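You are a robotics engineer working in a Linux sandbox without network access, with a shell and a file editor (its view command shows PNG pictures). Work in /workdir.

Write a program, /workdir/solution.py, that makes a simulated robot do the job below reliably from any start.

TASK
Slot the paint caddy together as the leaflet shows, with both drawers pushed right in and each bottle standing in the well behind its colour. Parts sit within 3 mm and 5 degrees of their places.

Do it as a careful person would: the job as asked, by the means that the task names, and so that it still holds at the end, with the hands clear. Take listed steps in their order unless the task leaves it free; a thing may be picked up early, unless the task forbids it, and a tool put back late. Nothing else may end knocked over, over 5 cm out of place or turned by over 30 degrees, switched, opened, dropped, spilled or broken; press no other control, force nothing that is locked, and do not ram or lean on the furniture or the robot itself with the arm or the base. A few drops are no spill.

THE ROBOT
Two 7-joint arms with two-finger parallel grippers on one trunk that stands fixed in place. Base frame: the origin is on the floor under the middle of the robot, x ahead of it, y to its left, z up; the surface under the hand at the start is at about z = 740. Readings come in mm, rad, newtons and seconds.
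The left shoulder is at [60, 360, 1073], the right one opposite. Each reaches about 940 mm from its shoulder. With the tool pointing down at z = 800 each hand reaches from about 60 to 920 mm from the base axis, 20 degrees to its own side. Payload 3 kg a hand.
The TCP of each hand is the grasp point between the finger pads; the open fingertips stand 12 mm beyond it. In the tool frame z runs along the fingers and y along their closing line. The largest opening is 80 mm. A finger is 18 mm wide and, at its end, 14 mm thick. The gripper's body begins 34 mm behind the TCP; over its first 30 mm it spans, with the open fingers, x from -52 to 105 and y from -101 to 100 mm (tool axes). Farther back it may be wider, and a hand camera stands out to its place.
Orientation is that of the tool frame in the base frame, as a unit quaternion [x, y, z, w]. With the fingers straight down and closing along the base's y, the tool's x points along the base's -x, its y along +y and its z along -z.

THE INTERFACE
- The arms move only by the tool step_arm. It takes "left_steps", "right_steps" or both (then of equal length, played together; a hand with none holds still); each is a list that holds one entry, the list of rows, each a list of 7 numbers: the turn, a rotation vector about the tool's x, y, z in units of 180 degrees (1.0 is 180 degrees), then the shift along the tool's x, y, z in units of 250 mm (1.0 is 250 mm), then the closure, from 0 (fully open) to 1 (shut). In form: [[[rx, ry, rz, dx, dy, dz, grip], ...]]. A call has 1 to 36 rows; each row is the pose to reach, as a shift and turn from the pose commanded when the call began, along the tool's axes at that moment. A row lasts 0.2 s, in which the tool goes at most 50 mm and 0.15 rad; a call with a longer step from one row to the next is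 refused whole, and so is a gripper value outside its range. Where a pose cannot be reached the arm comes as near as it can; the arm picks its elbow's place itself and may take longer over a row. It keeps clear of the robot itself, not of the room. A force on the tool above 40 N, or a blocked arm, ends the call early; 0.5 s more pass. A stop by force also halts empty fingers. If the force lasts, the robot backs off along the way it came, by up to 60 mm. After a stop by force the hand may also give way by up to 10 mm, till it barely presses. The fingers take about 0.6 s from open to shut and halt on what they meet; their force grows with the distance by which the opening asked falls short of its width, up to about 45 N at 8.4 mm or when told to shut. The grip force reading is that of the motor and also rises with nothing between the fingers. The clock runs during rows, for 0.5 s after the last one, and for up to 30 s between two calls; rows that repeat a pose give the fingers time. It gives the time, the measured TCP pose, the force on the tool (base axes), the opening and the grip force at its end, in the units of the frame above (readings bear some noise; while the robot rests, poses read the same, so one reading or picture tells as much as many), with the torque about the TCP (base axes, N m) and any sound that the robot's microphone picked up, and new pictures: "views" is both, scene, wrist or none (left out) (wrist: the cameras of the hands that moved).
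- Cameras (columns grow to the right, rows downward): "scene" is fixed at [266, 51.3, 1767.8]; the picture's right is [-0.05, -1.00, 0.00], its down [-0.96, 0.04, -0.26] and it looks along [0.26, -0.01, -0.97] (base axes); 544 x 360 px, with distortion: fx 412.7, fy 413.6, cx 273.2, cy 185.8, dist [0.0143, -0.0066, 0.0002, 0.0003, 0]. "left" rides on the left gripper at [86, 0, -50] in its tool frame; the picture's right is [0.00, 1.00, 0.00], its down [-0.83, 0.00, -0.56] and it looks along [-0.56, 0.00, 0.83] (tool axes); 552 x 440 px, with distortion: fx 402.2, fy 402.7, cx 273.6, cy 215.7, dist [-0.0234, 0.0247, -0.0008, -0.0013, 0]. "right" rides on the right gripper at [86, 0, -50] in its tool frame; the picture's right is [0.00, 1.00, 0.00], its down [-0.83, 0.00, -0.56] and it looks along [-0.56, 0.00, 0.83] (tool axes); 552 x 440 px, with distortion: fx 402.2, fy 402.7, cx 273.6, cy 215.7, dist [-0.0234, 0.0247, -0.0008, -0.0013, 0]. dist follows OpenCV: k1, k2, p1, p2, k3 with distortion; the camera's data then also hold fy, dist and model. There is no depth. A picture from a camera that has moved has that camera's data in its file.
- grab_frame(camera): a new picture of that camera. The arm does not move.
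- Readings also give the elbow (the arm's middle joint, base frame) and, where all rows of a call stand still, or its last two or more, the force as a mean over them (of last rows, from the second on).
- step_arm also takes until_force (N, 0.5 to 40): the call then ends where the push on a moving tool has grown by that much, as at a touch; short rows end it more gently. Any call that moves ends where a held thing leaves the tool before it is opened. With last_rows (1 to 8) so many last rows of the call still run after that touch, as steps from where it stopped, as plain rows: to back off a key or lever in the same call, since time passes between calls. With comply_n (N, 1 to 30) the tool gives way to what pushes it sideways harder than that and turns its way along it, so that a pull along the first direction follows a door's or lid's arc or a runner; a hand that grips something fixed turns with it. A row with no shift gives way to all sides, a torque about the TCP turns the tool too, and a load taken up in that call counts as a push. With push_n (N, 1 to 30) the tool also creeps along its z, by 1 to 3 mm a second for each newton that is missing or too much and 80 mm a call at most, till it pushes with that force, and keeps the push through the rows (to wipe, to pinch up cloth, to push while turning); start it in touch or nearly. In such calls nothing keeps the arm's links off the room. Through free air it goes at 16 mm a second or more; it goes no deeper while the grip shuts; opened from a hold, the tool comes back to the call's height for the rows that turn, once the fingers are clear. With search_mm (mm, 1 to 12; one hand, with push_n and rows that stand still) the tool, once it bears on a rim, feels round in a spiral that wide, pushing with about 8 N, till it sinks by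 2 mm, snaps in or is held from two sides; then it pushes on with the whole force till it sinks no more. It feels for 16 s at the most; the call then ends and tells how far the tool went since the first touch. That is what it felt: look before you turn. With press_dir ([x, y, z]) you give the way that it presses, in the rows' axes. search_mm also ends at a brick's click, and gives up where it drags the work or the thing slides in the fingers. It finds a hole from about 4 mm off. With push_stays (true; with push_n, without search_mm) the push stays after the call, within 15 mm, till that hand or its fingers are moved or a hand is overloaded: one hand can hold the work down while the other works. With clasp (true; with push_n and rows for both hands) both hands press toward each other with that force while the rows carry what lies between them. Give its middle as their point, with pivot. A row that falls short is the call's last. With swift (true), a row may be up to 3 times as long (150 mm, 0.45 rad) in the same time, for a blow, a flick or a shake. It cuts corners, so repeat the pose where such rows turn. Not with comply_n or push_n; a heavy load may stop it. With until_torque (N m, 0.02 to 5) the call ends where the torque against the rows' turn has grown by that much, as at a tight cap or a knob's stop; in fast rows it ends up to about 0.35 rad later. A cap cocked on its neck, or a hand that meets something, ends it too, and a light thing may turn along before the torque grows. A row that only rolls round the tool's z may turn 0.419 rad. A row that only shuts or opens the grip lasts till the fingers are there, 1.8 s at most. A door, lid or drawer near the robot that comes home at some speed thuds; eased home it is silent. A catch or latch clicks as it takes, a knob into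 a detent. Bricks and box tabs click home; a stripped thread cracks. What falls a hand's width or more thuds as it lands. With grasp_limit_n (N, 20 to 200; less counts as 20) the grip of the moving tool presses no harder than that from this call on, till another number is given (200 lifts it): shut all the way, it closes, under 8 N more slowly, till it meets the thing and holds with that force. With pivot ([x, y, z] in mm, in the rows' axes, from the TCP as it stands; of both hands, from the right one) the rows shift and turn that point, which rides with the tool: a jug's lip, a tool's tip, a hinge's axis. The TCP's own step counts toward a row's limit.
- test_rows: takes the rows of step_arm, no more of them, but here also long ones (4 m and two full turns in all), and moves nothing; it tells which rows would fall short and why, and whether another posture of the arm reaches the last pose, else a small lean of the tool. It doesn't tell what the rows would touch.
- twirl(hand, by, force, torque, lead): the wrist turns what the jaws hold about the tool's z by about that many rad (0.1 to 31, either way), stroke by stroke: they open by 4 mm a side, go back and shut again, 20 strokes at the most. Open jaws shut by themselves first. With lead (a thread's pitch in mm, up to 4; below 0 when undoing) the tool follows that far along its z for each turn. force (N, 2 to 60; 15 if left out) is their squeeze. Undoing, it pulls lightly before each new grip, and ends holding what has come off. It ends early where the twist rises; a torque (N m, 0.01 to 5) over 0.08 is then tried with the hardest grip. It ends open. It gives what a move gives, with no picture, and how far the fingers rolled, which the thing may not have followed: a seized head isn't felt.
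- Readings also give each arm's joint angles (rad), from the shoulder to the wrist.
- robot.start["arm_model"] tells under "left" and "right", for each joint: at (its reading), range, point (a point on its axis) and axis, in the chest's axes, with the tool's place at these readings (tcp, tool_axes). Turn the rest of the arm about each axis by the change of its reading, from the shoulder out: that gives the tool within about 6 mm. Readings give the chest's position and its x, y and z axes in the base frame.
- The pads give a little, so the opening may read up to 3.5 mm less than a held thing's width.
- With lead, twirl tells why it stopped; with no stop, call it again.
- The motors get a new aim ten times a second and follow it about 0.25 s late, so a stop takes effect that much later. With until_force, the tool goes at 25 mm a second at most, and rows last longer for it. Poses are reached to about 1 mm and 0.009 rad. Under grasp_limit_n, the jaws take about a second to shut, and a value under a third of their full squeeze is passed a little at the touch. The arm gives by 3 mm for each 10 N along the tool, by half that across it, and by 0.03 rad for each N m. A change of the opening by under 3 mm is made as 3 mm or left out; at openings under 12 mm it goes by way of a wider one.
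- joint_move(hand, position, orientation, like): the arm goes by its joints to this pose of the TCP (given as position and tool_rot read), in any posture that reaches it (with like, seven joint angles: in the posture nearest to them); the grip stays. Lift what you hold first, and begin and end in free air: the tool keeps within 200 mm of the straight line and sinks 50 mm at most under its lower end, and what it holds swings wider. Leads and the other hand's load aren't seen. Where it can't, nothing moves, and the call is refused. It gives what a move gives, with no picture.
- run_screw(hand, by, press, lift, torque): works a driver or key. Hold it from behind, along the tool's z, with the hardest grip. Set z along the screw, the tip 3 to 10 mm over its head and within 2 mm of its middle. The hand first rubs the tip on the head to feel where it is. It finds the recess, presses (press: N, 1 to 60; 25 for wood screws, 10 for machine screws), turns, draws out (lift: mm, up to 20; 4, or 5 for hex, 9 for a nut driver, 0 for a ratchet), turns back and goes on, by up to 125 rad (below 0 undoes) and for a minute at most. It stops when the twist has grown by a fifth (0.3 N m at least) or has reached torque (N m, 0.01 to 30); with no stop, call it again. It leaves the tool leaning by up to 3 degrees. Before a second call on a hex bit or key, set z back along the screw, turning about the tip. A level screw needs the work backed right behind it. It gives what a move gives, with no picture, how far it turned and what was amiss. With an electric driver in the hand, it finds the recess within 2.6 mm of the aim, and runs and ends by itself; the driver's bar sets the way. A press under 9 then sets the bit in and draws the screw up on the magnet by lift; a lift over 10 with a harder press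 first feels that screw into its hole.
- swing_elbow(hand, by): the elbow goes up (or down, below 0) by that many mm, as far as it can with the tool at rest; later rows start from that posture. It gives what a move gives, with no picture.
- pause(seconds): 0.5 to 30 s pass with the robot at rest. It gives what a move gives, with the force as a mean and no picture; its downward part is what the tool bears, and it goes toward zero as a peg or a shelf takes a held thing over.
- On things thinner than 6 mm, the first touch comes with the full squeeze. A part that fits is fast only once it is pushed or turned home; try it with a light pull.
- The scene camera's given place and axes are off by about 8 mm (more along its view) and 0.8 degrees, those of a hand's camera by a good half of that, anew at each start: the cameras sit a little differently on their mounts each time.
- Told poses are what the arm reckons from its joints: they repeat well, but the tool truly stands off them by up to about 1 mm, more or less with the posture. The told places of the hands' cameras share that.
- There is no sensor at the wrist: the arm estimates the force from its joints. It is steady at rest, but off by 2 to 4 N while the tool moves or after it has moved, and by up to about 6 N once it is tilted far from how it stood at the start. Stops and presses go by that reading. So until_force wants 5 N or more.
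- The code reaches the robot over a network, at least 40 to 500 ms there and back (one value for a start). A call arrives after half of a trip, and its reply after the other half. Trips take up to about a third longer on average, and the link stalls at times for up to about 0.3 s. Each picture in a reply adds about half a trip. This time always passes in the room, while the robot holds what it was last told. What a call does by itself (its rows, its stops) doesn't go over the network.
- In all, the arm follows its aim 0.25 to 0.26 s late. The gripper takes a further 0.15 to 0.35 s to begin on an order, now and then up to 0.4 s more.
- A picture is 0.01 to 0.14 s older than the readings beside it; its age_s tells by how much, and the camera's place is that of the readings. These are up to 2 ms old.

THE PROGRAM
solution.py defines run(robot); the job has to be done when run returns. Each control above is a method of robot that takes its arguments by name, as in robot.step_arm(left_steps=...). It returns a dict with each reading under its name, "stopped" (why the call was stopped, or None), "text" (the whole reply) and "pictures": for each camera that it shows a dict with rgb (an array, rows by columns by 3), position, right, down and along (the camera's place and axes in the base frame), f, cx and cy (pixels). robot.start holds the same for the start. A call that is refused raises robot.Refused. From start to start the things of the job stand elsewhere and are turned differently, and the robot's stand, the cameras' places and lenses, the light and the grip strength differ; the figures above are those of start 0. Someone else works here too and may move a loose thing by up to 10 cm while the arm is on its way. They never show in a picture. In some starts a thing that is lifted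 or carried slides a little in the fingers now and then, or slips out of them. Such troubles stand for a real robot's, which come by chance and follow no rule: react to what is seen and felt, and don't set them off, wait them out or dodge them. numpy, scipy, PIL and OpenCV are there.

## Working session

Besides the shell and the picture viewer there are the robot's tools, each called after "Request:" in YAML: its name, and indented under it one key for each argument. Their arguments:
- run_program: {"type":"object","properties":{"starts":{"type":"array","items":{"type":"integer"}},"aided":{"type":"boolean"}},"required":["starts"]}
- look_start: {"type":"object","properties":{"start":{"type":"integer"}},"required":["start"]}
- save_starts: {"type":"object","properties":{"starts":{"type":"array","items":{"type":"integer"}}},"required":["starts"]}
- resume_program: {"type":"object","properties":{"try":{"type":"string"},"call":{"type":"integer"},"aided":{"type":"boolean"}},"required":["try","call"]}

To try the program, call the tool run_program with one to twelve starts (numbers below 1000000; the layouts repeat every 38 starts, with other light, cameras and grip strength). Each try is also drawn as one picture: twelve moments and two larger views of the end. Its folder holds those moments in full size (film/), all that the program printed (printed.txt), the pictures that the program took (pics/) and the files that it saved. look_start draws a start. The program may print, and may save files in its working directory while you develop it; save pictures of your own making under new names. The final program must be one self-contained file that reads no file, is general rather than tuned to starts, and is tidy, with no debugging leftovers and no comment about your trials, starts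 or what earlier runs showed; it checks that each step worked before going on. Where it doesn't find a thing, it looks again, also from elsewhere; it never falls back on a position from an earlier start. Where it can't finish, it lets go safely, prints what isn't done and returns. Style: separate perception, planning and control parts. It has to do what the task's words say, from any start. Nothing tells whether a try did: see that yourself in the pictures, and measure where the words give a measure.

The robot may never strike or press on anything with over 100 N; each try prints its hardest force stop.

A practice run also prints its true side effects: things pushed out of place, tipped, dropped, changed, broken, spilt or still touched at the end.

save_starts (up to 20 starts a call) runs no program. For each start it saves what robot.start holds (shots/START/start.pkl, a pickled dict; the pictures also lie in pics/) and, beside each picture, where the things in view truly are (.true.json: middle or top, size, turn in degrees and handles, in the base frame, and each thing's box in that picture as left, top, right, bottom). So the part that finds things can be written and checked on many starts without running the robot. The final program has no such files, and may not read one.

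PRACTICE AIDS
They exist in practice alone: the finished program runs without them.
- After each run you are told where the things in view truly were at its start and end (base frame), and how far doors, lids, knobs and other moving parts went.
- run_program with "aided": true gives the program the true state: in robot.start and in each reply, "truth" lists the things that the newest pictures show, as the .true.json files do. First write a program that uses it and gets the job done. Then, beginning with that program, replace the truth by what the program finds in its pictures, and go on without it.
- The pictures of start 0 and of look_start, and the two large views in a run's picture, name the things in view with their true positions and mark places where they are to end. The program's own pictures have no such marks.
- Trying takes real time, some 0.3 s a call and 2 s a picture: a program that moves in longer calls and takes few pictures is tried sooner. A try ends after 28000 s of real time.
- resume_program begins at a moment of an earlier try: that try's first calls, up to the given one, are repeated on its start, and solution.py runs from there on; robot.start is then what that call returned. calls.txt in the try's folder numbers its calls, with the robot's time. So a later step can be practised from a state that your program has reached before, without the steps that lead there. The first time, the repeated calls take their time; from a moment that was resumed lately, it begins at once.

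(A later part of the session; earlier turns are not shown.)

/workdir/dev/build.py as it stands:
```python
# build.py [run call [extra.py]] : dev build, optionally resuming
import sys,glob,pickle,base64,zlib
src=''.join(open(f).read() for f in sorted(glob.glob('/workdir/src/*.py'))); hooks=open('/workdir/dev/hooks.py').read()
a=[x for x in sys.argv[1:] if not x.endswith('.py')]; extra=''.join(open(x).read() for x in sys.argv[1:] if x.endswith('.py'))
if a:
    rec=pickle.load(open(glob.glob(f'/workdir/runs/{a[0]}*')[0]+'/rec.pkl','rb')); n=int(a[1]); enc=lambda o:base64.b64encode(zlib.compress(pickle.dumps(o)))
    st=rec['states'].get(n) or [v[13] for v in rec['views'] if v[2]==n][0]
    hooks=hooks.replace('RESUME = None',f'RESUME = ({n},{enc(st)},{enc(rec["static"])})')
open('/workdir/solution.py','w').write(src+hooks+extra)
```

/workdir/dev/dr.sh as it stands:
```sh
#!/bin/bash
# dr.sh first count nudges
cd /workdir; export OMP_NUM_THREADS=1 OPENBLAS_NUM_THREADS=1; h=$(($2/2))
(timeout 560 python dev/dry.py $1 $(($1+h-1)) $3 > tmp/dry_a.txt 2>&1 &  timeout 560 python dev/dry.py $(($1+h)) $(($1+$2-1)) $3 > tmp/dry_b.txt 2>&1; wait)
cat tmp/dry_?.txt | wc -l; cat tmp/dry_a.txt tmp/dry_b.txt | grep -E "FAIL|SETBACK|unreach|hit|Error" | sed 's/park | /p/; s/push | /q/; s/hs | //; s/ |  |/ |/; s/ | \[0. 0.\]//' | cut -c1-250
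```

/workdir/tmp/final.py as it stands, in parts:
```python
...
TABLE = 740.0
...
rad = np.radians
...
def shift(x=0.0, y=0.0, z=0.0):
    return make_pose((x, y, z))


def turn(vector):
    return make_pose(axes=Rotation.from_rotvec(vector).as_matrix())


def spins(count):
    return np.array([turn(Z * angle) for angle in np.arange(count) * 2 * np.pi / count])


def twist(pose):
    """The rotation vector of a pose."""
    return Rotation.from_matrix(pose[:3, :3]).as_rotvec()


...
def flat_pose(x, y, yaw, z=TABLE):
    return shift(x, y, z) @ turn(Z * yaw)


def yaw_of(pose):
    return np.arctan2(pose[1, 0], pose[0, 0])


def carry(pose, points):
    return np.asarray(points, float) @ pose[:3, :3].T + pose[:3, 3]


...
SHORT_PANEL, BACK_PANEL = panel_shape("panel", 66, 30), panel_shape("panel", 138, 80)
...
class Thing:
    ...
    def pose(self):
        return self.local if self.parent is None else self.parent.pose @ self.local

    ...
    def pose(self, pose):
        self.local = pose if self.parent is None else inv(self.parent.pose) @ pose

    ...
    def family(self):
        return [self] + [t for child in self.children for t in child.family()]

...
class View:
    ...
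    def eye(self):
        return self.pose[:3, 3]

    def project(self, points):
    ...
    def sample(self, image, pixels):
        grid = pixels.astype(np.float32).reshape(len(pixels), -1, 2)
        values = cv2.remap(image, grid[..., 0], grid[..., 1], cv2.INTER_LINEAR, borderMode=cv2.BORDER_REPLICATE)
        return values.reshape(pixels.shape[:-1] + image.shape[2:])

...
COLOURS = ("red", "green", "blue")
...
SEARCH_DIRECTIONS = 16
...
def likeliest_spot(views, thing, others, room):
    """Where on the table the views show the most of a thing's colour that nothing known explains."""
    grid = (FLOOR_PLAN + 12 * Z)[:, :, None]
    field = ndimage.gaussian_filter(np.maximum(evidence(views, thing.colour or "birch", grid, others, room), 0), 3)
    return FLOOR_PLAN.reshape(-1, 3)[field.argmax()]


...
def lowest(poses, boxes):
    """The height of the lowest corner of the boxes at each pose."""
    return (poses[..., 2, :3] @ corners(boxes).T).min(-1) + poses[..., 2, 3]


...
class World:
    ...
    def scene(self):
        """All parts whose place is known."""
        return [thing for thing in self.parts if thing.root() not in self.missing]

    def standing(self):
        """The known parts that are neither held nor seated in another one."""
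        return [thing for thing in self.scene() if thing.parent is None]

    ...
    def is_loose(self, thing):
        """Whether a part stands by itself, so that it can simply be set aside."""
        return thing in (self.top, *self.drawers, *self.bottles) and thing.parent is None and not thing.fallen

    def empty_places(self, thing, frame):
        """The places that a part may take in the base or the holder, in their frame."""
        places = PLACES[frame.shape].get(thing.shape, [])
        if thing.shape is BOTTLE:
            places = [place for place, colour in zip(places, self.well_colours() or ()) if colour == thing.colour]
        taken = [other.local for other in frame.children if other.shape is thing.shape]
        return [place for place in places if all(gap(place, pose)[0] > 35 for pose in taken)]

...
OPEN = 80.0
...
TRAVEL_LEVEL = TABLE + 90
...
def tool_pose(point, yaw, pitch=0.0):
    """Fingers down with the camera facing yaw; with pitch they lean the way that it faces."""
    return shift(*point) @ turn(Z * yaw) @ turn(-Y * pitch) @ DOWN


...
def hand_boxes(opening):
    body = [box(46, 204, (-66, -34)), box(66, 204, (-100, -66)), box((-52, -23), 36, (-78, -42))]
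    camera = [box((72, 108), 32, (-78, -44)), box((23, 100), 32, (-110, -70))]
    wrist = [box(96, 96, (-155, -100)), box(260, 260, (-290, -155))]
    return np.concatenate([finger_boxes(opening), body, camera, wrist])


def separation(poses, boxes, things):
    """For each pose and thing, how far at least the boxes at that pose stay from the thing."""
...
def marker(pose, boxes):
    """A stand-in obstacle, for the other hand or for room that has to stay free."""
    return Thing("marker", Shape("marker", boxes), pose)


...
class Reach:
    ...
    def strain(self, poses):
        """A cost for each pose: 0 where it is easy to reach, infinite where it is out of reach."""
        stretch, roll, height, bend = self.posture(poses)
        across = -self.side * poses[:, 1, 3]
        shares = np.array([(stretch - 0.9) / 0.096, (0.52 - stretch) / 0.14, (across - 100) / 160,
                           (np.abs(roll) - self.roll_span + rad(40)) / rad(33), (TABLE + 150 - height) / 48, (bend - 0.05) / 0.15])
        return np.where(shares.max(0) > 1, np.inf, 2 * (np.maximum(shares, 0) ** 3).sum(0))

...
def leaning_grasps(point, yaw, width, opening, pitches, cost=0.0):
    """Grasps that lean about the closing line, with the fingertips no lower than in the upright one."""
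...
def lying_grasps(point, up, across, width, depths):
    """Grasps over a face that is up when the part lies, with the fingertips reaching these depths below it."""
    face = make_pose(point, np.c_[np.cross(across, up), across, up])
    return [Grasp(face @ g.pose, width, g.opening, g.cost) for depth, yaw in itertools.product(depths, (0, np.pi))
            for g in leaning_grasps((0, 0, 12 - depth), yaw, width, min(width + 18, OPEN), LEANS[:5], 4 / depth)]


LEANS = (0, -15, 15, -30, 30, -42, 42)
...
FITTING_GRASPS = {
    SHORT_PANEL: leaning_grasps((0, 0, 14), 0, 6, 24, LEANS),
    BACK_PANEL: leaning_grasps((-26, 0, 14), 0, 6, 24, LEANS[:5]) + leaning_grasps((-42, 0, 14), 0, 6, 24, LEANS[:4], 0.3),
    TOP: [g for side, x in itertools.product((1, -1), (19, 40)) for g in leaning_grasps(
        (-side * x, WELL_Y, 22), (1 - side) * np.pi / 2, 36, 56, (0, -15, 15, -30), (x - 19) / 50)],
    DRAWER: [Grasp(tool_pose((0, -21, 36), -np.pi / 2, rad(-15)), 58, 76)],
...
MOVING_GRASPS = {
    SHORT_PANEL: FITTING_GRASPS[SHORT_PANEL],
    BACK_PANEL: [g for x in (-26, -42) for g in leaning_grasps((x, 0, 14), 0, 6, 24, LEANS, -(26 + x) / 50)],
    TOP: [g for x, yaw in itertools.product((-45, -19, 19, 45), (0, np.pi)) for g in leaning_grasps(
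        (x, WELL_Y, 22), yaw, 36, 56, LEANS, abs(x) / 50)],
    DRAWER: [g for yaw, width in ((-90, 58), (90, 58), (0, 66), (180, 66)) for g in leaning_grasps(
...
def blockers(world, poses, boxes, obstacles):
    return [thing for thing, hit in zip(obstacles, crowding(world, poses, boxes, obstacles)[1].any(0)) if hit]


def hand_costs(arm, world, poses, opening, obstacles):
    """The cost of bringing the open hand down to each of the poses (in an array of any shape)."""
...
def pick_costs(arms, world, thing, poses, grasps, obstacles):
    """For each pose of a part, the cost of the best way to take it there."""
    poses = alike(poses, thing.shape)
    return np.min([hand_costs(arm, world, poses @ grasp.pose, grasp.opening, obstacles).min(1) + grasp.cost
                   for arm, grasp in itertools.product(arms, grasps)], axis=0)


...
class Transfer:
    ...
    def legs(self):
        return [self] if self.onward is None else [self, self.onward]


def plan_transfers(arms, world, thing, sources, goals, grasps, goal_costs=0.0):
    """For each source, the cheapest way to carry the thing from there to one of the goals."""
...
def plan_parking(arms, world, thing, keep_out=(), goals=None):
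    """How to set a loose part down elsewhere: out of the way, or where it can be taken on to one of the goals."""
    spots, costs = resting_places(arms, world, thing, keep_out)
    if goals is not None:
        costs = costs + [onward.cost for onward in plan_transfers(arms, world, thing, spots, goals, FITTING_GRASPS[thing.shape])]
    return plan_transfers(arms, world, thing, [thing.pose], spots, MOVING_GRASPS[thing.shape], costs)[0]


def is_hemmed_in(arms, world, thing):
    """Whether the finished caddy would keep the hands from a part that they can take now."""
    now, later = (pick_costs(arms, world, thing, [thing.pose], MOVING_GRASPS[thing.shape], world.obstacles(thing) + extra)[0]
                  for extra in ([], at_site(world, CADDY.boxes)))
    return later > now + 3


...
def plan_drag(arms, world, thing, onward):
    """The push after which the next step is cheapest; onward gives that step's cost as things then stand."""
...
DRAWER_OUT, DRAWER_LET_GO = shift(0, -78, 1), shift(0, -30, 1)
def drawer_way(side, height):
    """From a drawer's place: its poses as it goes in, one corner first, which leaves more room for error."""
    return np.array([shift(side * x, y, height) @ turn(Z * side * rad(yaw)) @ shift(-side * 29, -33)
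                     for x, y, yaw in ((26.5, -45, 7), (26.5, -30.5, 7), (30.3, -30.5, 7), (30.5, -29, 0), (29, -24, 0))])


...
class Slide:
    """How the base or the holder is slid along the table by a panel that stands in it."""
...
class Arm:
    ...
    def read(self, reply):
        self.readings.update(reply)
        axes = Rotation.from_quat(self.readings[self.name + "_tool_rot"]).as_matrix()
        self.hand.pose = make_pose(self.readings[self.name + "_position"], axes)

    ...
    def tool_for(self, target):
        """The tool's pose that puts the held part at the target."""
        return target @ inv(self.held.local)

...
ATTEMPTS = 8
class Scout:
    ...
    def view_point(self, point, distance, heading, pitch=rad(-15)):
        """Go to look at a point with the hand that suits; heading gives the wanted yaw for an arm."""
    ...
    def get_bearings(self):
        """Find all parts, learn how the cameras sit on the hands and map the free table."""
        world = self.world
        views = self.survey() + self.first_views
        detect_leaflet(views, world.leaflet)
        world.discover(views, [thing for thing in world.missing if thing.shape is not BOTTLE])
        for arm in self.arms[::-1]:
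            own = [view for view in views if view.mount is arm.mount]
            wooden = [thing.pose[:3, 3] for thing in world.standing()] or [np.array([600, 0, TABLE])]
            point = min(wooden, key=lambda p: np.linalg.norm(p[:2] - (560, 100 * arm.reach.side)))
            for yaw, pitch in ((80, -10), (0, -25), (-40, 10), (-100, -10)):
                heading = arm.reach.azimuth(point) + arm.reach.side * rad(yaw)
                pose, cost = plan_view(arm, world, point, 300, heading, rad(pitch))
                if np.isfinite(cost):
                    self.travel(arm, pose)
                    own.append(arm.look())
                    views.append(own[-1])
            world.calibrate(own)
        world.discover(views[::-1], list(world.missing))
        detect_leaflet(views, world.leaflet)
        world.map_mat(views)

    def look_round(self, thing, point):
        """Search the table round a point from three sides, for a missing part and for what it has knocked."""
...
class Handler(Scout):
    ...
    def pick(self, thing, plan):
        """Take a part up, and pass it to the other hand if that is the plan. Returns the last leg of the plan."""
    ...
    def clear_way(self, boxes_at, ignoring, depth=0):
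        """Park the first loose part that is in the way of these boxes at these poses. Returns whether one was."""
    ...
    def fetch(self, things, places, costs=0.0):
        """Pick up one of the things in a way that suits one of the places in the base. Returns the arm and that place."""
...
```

```bash
cd /workdir && awk 'length>120 {print FILENAME":"FNR":"$0}' src/*.py | sed 's/^src\///'
```

```text
b_parts.py:34:            np.linspace(a + 3, b - 3, int((b - a) / 14) + 2) if b - a > 9 else [(a + b) / 2] for a, b in zip(low, high)))])
b_parts.py:39:        ring = np.array([(a, b) for a, b in itertools.product(np.linspace(-1, 1, 7), repeat=2) if max(abs(a), abs(b)) == 1])
c_vision.py:151:    """For a thing's visible edge points: which the picture shows in their place, which are lit rims, and their normals."""
d_detect.py:21:        view.memo[key] = [np.ascontiguousarray(cv2.dilate(np.float32(strength * agree[..., k]), np.ones((3, 3)))[::2, ::2])
d_detect.py:61:    return [flat_pose(*(low + (cell + border) * step), best_yaw[tuple(cell)] + flip) for cell in peaks for flip in (0, np.pi)]
d_detect.py:126:    band = np.array([(x, 0, z) for x in (-29, 29) for z in (8, 21, 34)] + [(x, 0, z) for x in (-27.5, 27.5) for z in (0, 42)])
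d_detect.py:200:        pixels, ground = view.project(grid), view.eye + (grid - view.eye) * (TABLE - view.eye[2]) / (grid - view.eye)[..., 2:]
d_detect.py:229:            total += ndimage.map_coordinates(values, cells.reshape(-1, 3).T, order=1, cval=-4).reshape(len(places), -1).mean(1)
e_world.py:41:    board, front = (view.sample(view.tint, view.project(carry(caddy.pose, line + step))) for step in (-1.2 * Y, 1.2 * Z))
e_world.py:56:        self.parts = [self.holder, self.top, self.base, *self.drawers, *self.bottles, *self.short_panels, self.back_panel]
e_world.py:95:        orders = sorted(itertools.permutations(range(len(COLOURS))), key=lambda o: -self.dot_votes[range(len(o)), o].sum())
f_plan.py:47:        extents = (halves @ np.abs(own @ ways))[:, :, None] + ((theirs[:, 1] - theirs[:, 0]) / 2 @ np.abs(ways))[:, None]
f_plan.py:85:        """For each pose: the arm's stretch (1 is straight), and the wrist's roll from mid-range, height and backward bend."""
f_plan.py:110:                           (np.abs(roll) - self.roll_span + rad(40)) / rad(33), (TABLE + 150 - height) / 48, (bend - 0.05) / 0.15])
f_plan.py:128:        return [shift(*start[:3, 3] + s * way) @ turn(swing + s * (end_swing - swing)) @ tool_pose((0, 0, 0), yaw + s * spin)
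f_plan.py:139:        room = np.minimum(separation(poses, boxes, obstacles).min(1, initial=99), lowest(poses, boxes) - TRAVEL_LEVEL + 25)
f_plan.py:152:    free = (separation(poses, boxes, world.obstacles()).min(1, initial=99) > 25) & (lowest(poses, boxes) > TRAVEL_LEVEL + 10)
f_plan.py:186:    BACK_PANEL: leaning_grasps((-26, 0, 14), 0, 6, 24, LEANS[:5]) + leaning_grasps((-42, 0, 14), 0, 6, 24, LEANS[:4], 0.3),
f_plan.py:204:                  for g in lying_grasps((0, 3, z), Y, across, width, (4.4, 7, 12))] + lying_grasps((33, 0, 0), X, Y, 6, (18,)),
f_plan.py:206:                 for g in lying_grasps((x, 3, 0), Y, Z, width, (4.4, 7, 12))] + lying_grasps((69, 0, 0), X, Y, 6, (18,)),
f_plan.py:273:            places = hand_costs(arm, world, goals @ grasp.pose, grasp.opening, obstacles) + np.reshape(goal_costs, (-1, 1))
f_plan.py:313:    return spots, costs + np.minimum(pick_costs(arms, world, thing, spots, FITTING_GRASPS[thing.shape][:1], obstacles), 4)
f_plan.py:320:        costs = costs + [onward.cost for onward in plan_transfers(arms, world, thing, spots, goals, FITTING_GRASPS[thing.shape])]
f_plan.py:326:    now, later = (pick_costs(arms, world, thing, [thing.pose], MOVING_GRASPS[thing.shape], world.obstacles(thing) + extra)[0]
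f_plan.py:379:    """For a panel that leans on its tab: poses that closing fingers can tip it to, and the wider grasps that this takes."""
f_plan.py:384:        yield tipped, [replace(g, opening=min(18 + 2 * sway, OPEN), cost=g.cost + 1 + sway / 20) for g in MOVING_GRASPS[thing.shape]]
f_plan.py:396:            cost, giving = 2 + pick.cost + place_cost + grasp.cost, [marker(pick.grasp.pose, hand_boxes(pick.grasp.opening))]
f_plan.py:478:    """The cost of standing up a fallen part after a push; where there is no way yet, a high one that falls with the room."""
f_plan.py:500:                     for x, y, yaw in ((26.5, -45, 7), (26.5, -30.5, 7), (30.3, -30.5, 7), (30.5, -29, 0), (29, -24, 0))])
f_plan.py:518:    """Poses for the holder, its present one and some a little off its own place, and how hard its panels are to reach there."""
f_plan.py:534:    for k, (spin, (shifting, turning)) in enumerate(itertools.product((short, short - np.sign(short) * 2 * np.pi), timings)):
f_plan.py:563:    grasps = [Grasp(spin @ g.pose, g.width, g.opening, g.cost) for g in MOVING_GRASPS[handle.shape] for spin in spins(2)]
f_plan.py:570:            best = min(best, Slide(totals[k] + grasp.cost + hands.max(), arm, grasp, path), key=lambda slide: slide.cost)
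g_control.py:104:            rows = [[*map(float, (*twist(step) / np.pi, *step[:3, 3] / 250, 1 - self.asked_opening / OPEN))] for step in steps]
h_job.py:147:                    self.look_round(thing, thing.pose[:3, 3] if found else likeliest_spot(views, thing, world.scene(), world.room))
h_job.py:349:        in_way = [t for boxes, poses in boxes_at for t in blockers(world, np.array(poses), boxes, world.obstacles(*ignoring))]
h_job.py:359:        hands = [(hand_boxes(leg.grasp.opening), [leg.source @ leg.grasp.pose, leg.goal @ leg.grasp.pose]) for leg in plan.legs()]
h_job.py:371:        plans = [(plan_drag(self.arms, world, thing, partial(onward, thing)), thing) for thing in things if self.pushes[thing] < 8]
h_job.py:377:        if self.clear_way([(hand_boxes(drag.opening), shifts @ drag.start), (thing.shape.boxes, shifts[1:] @ planned)], thing.family()):
h_job.py:398:        """Slide what a panel stands in by that panel, or else park a part that is in the way. Returns whether it slid."""
h_job.py:444:        """Pick up one of the things in a way that suits one of the places in the base. Returns the arm and that place."""
h_job.py:464:            ready = [thing for thing in things if thing in world.scene() and not thing.fallen and thing.parent is not world.base]
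h_job.py:499:    """A step of the job. Unless the state of the table tells whether it is done, it is done once it has gone through."""
h_job.py:527:            if self.world.is_loose(thing) and thing not in self.world.missing and is_hemmed_in(self.arms, self.world, thing):
h_job.py:541:        arm, place = self.fetch(world.drawers, [place @ DRAWER_OUT for place in world.empty_places(world.drawers[0], base)])
h_job.py:543:        easier = min((1, -1), key=lambda side: arm.reach.strain(arm.tool_for(base.pose @ place @ drawer_way(side, 1))).max())
h_job.py:587:        view, seen = self.view_point(carry(base.pose, (0, -30, 45)), 230, lambda _: yaw_of(base.pose) + np.pi / 2, rad(5))
```

```bash
cd /workdir && cat > tmp/wrap.py <<'EOF'
R={}
def r(f,n,text,count=1): R.setdefault(f,[]).append((n,count,text.strip('\n').split('\n')))
r('b_parts',33,'''
        def spread(low, high):
            return np.linspace(low + 3, high - 3, int((high - low) / 14) + 2) if high - low > 9 else [(low + high) / 2]

        return np.array([point for low, high in self.boxes for point in itertools.product(*map(spread, low, high))])
''',2)
r('b_parts',39,'''
        ring = np.array([pair for pair in itertools.product(np.linspace(-1, 1, 7), repeat=2) if 1 in np.abs(pair)])
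''')
r('c_vision',151,'''
    """For a thing's visible edge points: which the picture bears out, which are lit rims, and their normals."""
''')
r('d_detect',21,'''
        maps = (cv2.dilate(np.float32(strength * agree[..., k]), np.ones((3, 3))) for k in range(SEARCH_DIRECTIONS))
        view.memo[key] = [np.ascontiguousarray(image[::2, ::2]) for image in maps]
''',2)
r('d_detect',61,'''
    return [flat_pose(*(low + (cell + border) * step), best_yaw[tuple(cell)] + flip)
            for cell in peaks for flip in (0, np.pi)]
''')
r('d_detect',126,'''
    band = np.array([(x, 0, z) for x in (-29, 29) for z in (8, 21, 34)]
                    + [(x, 0, z) for x in (-27.5, 27.5) for z in (0, 42)])
''')
r('d_detect',200,'''
        pixels, rays = view.project(grid), grid - view.eye
        ground = view.eye + rays * (TABLE - view.eye[2]) / rays[..., 2:]
''')
r('d_detect',229,'''
            filled = ndimage.map_coordinates(values, cells.reshape(-1, 3).T, order=1, cval=-4)
            total += filled.reshape(len(places), -1).mean(1)
''')
r('e_world',41,'''
    board, front = (view.sample(view.tint, view.project(carry(caddy.pose, line + step)))
                    for step in (-1.2 * Y, 1.2 * Z))
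''')
r('e_world',56,'''
        self.parts = [self.holder, self.top, self.base, *self.drawers, *self.bottles,
                      *self.short_panels, self.back_panel]
''')
r('e_world',95,'''
        orders = sorted(itertools.permutations(range(len(COLOURS))),
                        key=lambda order: -self.dot_votes[range(len(order)), order].sum())
''')
r('f_plan',47,'''
        their_extents = (theirs[:, 1] - theirs[:, 0]) / 2 @ np.abs(ways)
        extents = (halves @ np.abs(own @ ways))[:, :, None] + their_extents[:, None]
''')
r('f_plan',85,'''
        """For each pose: the arm's stretch (1 is straight), and the wrist's roll, height and backward bend."""
''')
r('f_plan',110,'''
                           (np.abs(roll) - self.roll_span + rad(40)) / rad(33),
                           (TABLE + 150 - height) / 48, (bend - 0.05) / 0.15])
''')
r('f_plan',128,'''
        return [shift(*start[:3, 3] + s * way) @ turn(swing + s * (end_swing - swing))
                @ tool_pose((0, 0, 0), yaw + s * spin) for s in np.arange(1, count + 1) / count]
''',2)
r('f_plan',139,'''
        apart = separation(poses, boxes, obstacles).min(1, initial=99)
        room = np.minimum(apart, lowest(poses, boxes) - TRAVEL_LEVEL + 25)
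''')
r('f_plan',152,'''
    apart = separation(poses, boxes, world.obstacles()).min(1, initial=99)
    free = (apart > 25) & (lowest(poses, boxes) > TRAVEL_LEVEL + 10)
''')
r('f_plan',186,'''
    BACK_PANEL: [*leaning_grasps((-26, 0, 14), 0, 6, 24, LEANS[:5]),
                 *leaning_grasps((-42, 0, 14), 0, 6, 24, LEANS[:4], 0.3)],
''')
r('f_plan',203,'''
    SHORT_PANEL: [*(g for z, across, width in ((0, X, 66), (12, X, 66), (0, Z, 60))
                    for g in lying_grasps((0, 3, z), Y, across, width, (4.4, 7, 12))),
                  *lying_grasps((33, 0, 0), X, Y, 6, (18,))],
    BACK_PANEL: [*(g for x, width in ((0, 60), (28, 60), (56, 44))
                   for g in lying_grasps((x, 3, 0), Y, Z, width, (4.4, 7, 12))),
                 *lying_grasps((69, 0, 0), X, Y, 6, (18,))],
''',4)
r('f_plan',273,'''
            places = hand_costs(arm, world, goals @ grasp.pose, grasp.opening, obstacles)
            places += np.reshape(goal_costs, (-1, 1))
''')
r('f_plan',313,'''
    picks = pick_costs(arms, world, thing, spots, FITTING_GRASPS[thing.shape][:1], obstacles)
    return spots, costs + np.minimum(picks, 4)
''')
r('f_plan',320,'''
        onward = plan_transfers(arms, world, thing, spots, goals, FITTING_GRASPS[thing.shape])
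        costs = costs + [transfer.cost for transfer in onward]
''')
r('f_plan',326,'''
    grasps, obstacles = MOVING_GRASPS[thing.shape], world.obstacles(thing)
    now, later = (pick_costs(arms, world, thing, [thing.pose], grasps, obstacles + extra)[0]
''')
r('f_plan',379,'''
    """For a panel that leans on its tab: poses that closing fingers can tip it to, and the wider grasps for that."""
''')
r('f_plan',384,'''
        yield tipped, [replace(grasp, opening=min(18 + 2 * sway, OPEN), cost=grasp.cost + 1 + sway / 20)
                       for grasp in MOVING_GRASPS[thing.shape]]
''')
r('f_plan',396,'''
            cost = 2 + pick.cost + place_cost + grasp.cost
            giving = [marker(pick.grasp.pose, hand_boxes(pick.grasp.opening))]
''')
r('f_plan',478,'''
    """The cost of standing up a fallen part after a push; with no way yet, a high one that falls with the room."""
''')
r('f_plan',499,'''
    corner_way = ((26.5, -45, 7), (26.5, -30.5, 7), (30.3, -30.5, 7), (30.5, -29, 0), (29, -24, 0))
    return np.array([shift(side * x, y, height) @ turn(Z * side * rad(yaw)) @ shift(-side * 29, -33)
                     for x, y, yaw in corner_way])
''',2)
r('f_plan',518,'''
    """The holder's present pose and some a little off its own place, and how hard its panels are to reach there."""
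''')
r('f_plan',534,'''
    turnings = (short, short - np.sign(short) * 2 * np.pi)
    for k, (spin, (shifting, turning)) in enumerate(itertools.product(turnings, timings)):
''')
r('f_plan',563,'''
    grasps = [replace(grasp, pose=spin @ grasp.pose) for grasp in MOVING_GRASPS[handle.shape] for spin in spins(2)]
''')
r('f_plan',570,'''
            if (total := totals[k] + grasp.cost + hands.max()) < best.cost:
                best = Slide(total, arm, grasp, path)
''')
r('g_control',104,'''
            closure = 1 - self.asked_opening / OPEN
            rows = [[*map(float, (*twist(step) / np.pi, *step[:3, 3] / 250, closure))] for step in steps]
''')
r('h_job',146,'''
                    if thing in world.missing:
                        self.look_round(thing, likeliest_spot(views, thing, world.scene(), world.room))
                    else:
                        self.look_round(thing, thing.pose[:3, 3])
''',2)
r('h_job',349,'''
        obstacles = world.obstacles(*ignoring)
        in_way = [thing for boxes, poses in boxes_at for thing in blockers(world, np.array(poses), boxes, obstacles)]
''')
r('h_job',359,'''
        hands = [(hand_boxes(leg.grasp.opening), [leg.source @ leg.grasp.pose, leg.goal @ leg.grasp.pose])
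                 for leg in plan.legs()]
''')
r('h_job',371,'''
        plans = [(plan_drag(self.arms, world, thing, partial(onward, thing)), thing)
                 for thing in things if self.pushes[thing] < ATTEMPTS]
''')
r('h_job',377,'''
        swept = [(hand_boxes(drag.opening), shifts @ drag.start), (thing.shape.boxes, shifts[1:] @ planned)]
        if self.clear_way(swept, thing.family()):
''')
r('h_job',398,'''
        """Slide what a panel stands in by that panel, or else park a part in the way. Returns whether it slid."""
''')
r('h_job',444,'''
        """Pick up one of the things so that it suits one of the places in the base. Returns the arm and the place."""
''')
r('h_job',464,'''
            ready = [t for t in things if t in world.scene() and not t.fallen and t.parent is not world.base]
''')
r('h_job',499,'''
    """A step of the job. Unless the table shows whether it is done, it is done once it has gone through."""
''')
r('h_job',526,'''
        world = self.world
        for thing in world.standing():
            if world.is_loose(thing) and thing not in world.missing and is_hemmed_in(self.arms, world, thing):
                plan = plan_parking(self.arms, world, thing)
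''',3)
r('h_job',541,'''
        openings = [place @ DRAWER_OUT for place in world.empty_places(world.drawers[0], base)]
        arm, place = self.fetch(world.drawers, openings)
''')
r('h_job',543,'''
        ways = {side: arm.tool_for(base.pose @ place @ drawer_way(side, 1)) for side in (1, -1)}
        easier = min(ways, key=lambda side: arm.reach.strain(ways[side]).max())
''')
r('h_job',587,'''
        point, heading = carry(base.pose, (0, -30, 45)), yaw_of(base.pose) + np.pi / 2
        view, seen = self.view_point(point, 230, lambda _: heading, rad(5))
''')
for f,edits in R.items():
    p=f'/workdir/src/{f}.py'; L=open(p).read().split('\n')
    for n,c,new in sorted(edits,reverse=True): L[n-1:n-1+c]=new
    open(p,'w').write('\n'.join(L))
EOF
rm -rf tmp/src_prewrap; cp -r src tmp/src_prewrap; python tmp/wrap.py; awk 'length>120 {print FILENAME":"FNR}' src/*.py; diff -r tmp/src_prewrap src | grep '^<' | awk 'length<=122' | cut -c1-150
```

```text
<         return np.array([point for low, high in self.boxes for point in itertools.product(*(
<                           for k in range(SEARCH_DIRECTIONS)]
<                 for s in np.arange(1, count + 1) / count]
<     SHORT_PANEL: [g for z, across, width in ((0, X, 66), (12, X, 66), (0, Z, 60))
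<     BACK_PANEL: [g for x, width in ((0, 60), (28, 60), (56, 44))
<                     found = thing not in world.missing
<         for thing in self.world.standing():
<                 plan = plan_parking(self.arms, self.world, thing)
```

```bash
cd /workdir && python dev/build.py && time bash dev/dr.sh 0 38 1 2>&1 | tail -12 && python dev/e42.py 042_start104 126 | grep -E "rescue|drag"
```

```text
38
5 | L5 | ok | p1 | q0 | 3s | nudged base 3 [ 689. -129.] | SETBACK back panel the way to the place of the back panel is not free
24 | L24 | ok | p2 | q0 | 3s | nudged base 6 [409. -14.] | SETBACK second drawer the way to the place of the drawer is not free
rescue 4.484360760409013 0.0867922306060791
drag 6.895612628362335 [ -0.03 -20.     0.  ] 0.7971551418304443
drag base 5.173052950967425 [20.    0.06  0.  ] 1.118079423904419
real	1m10.826s
user	2m8.971s
sys	0m1.180s
```

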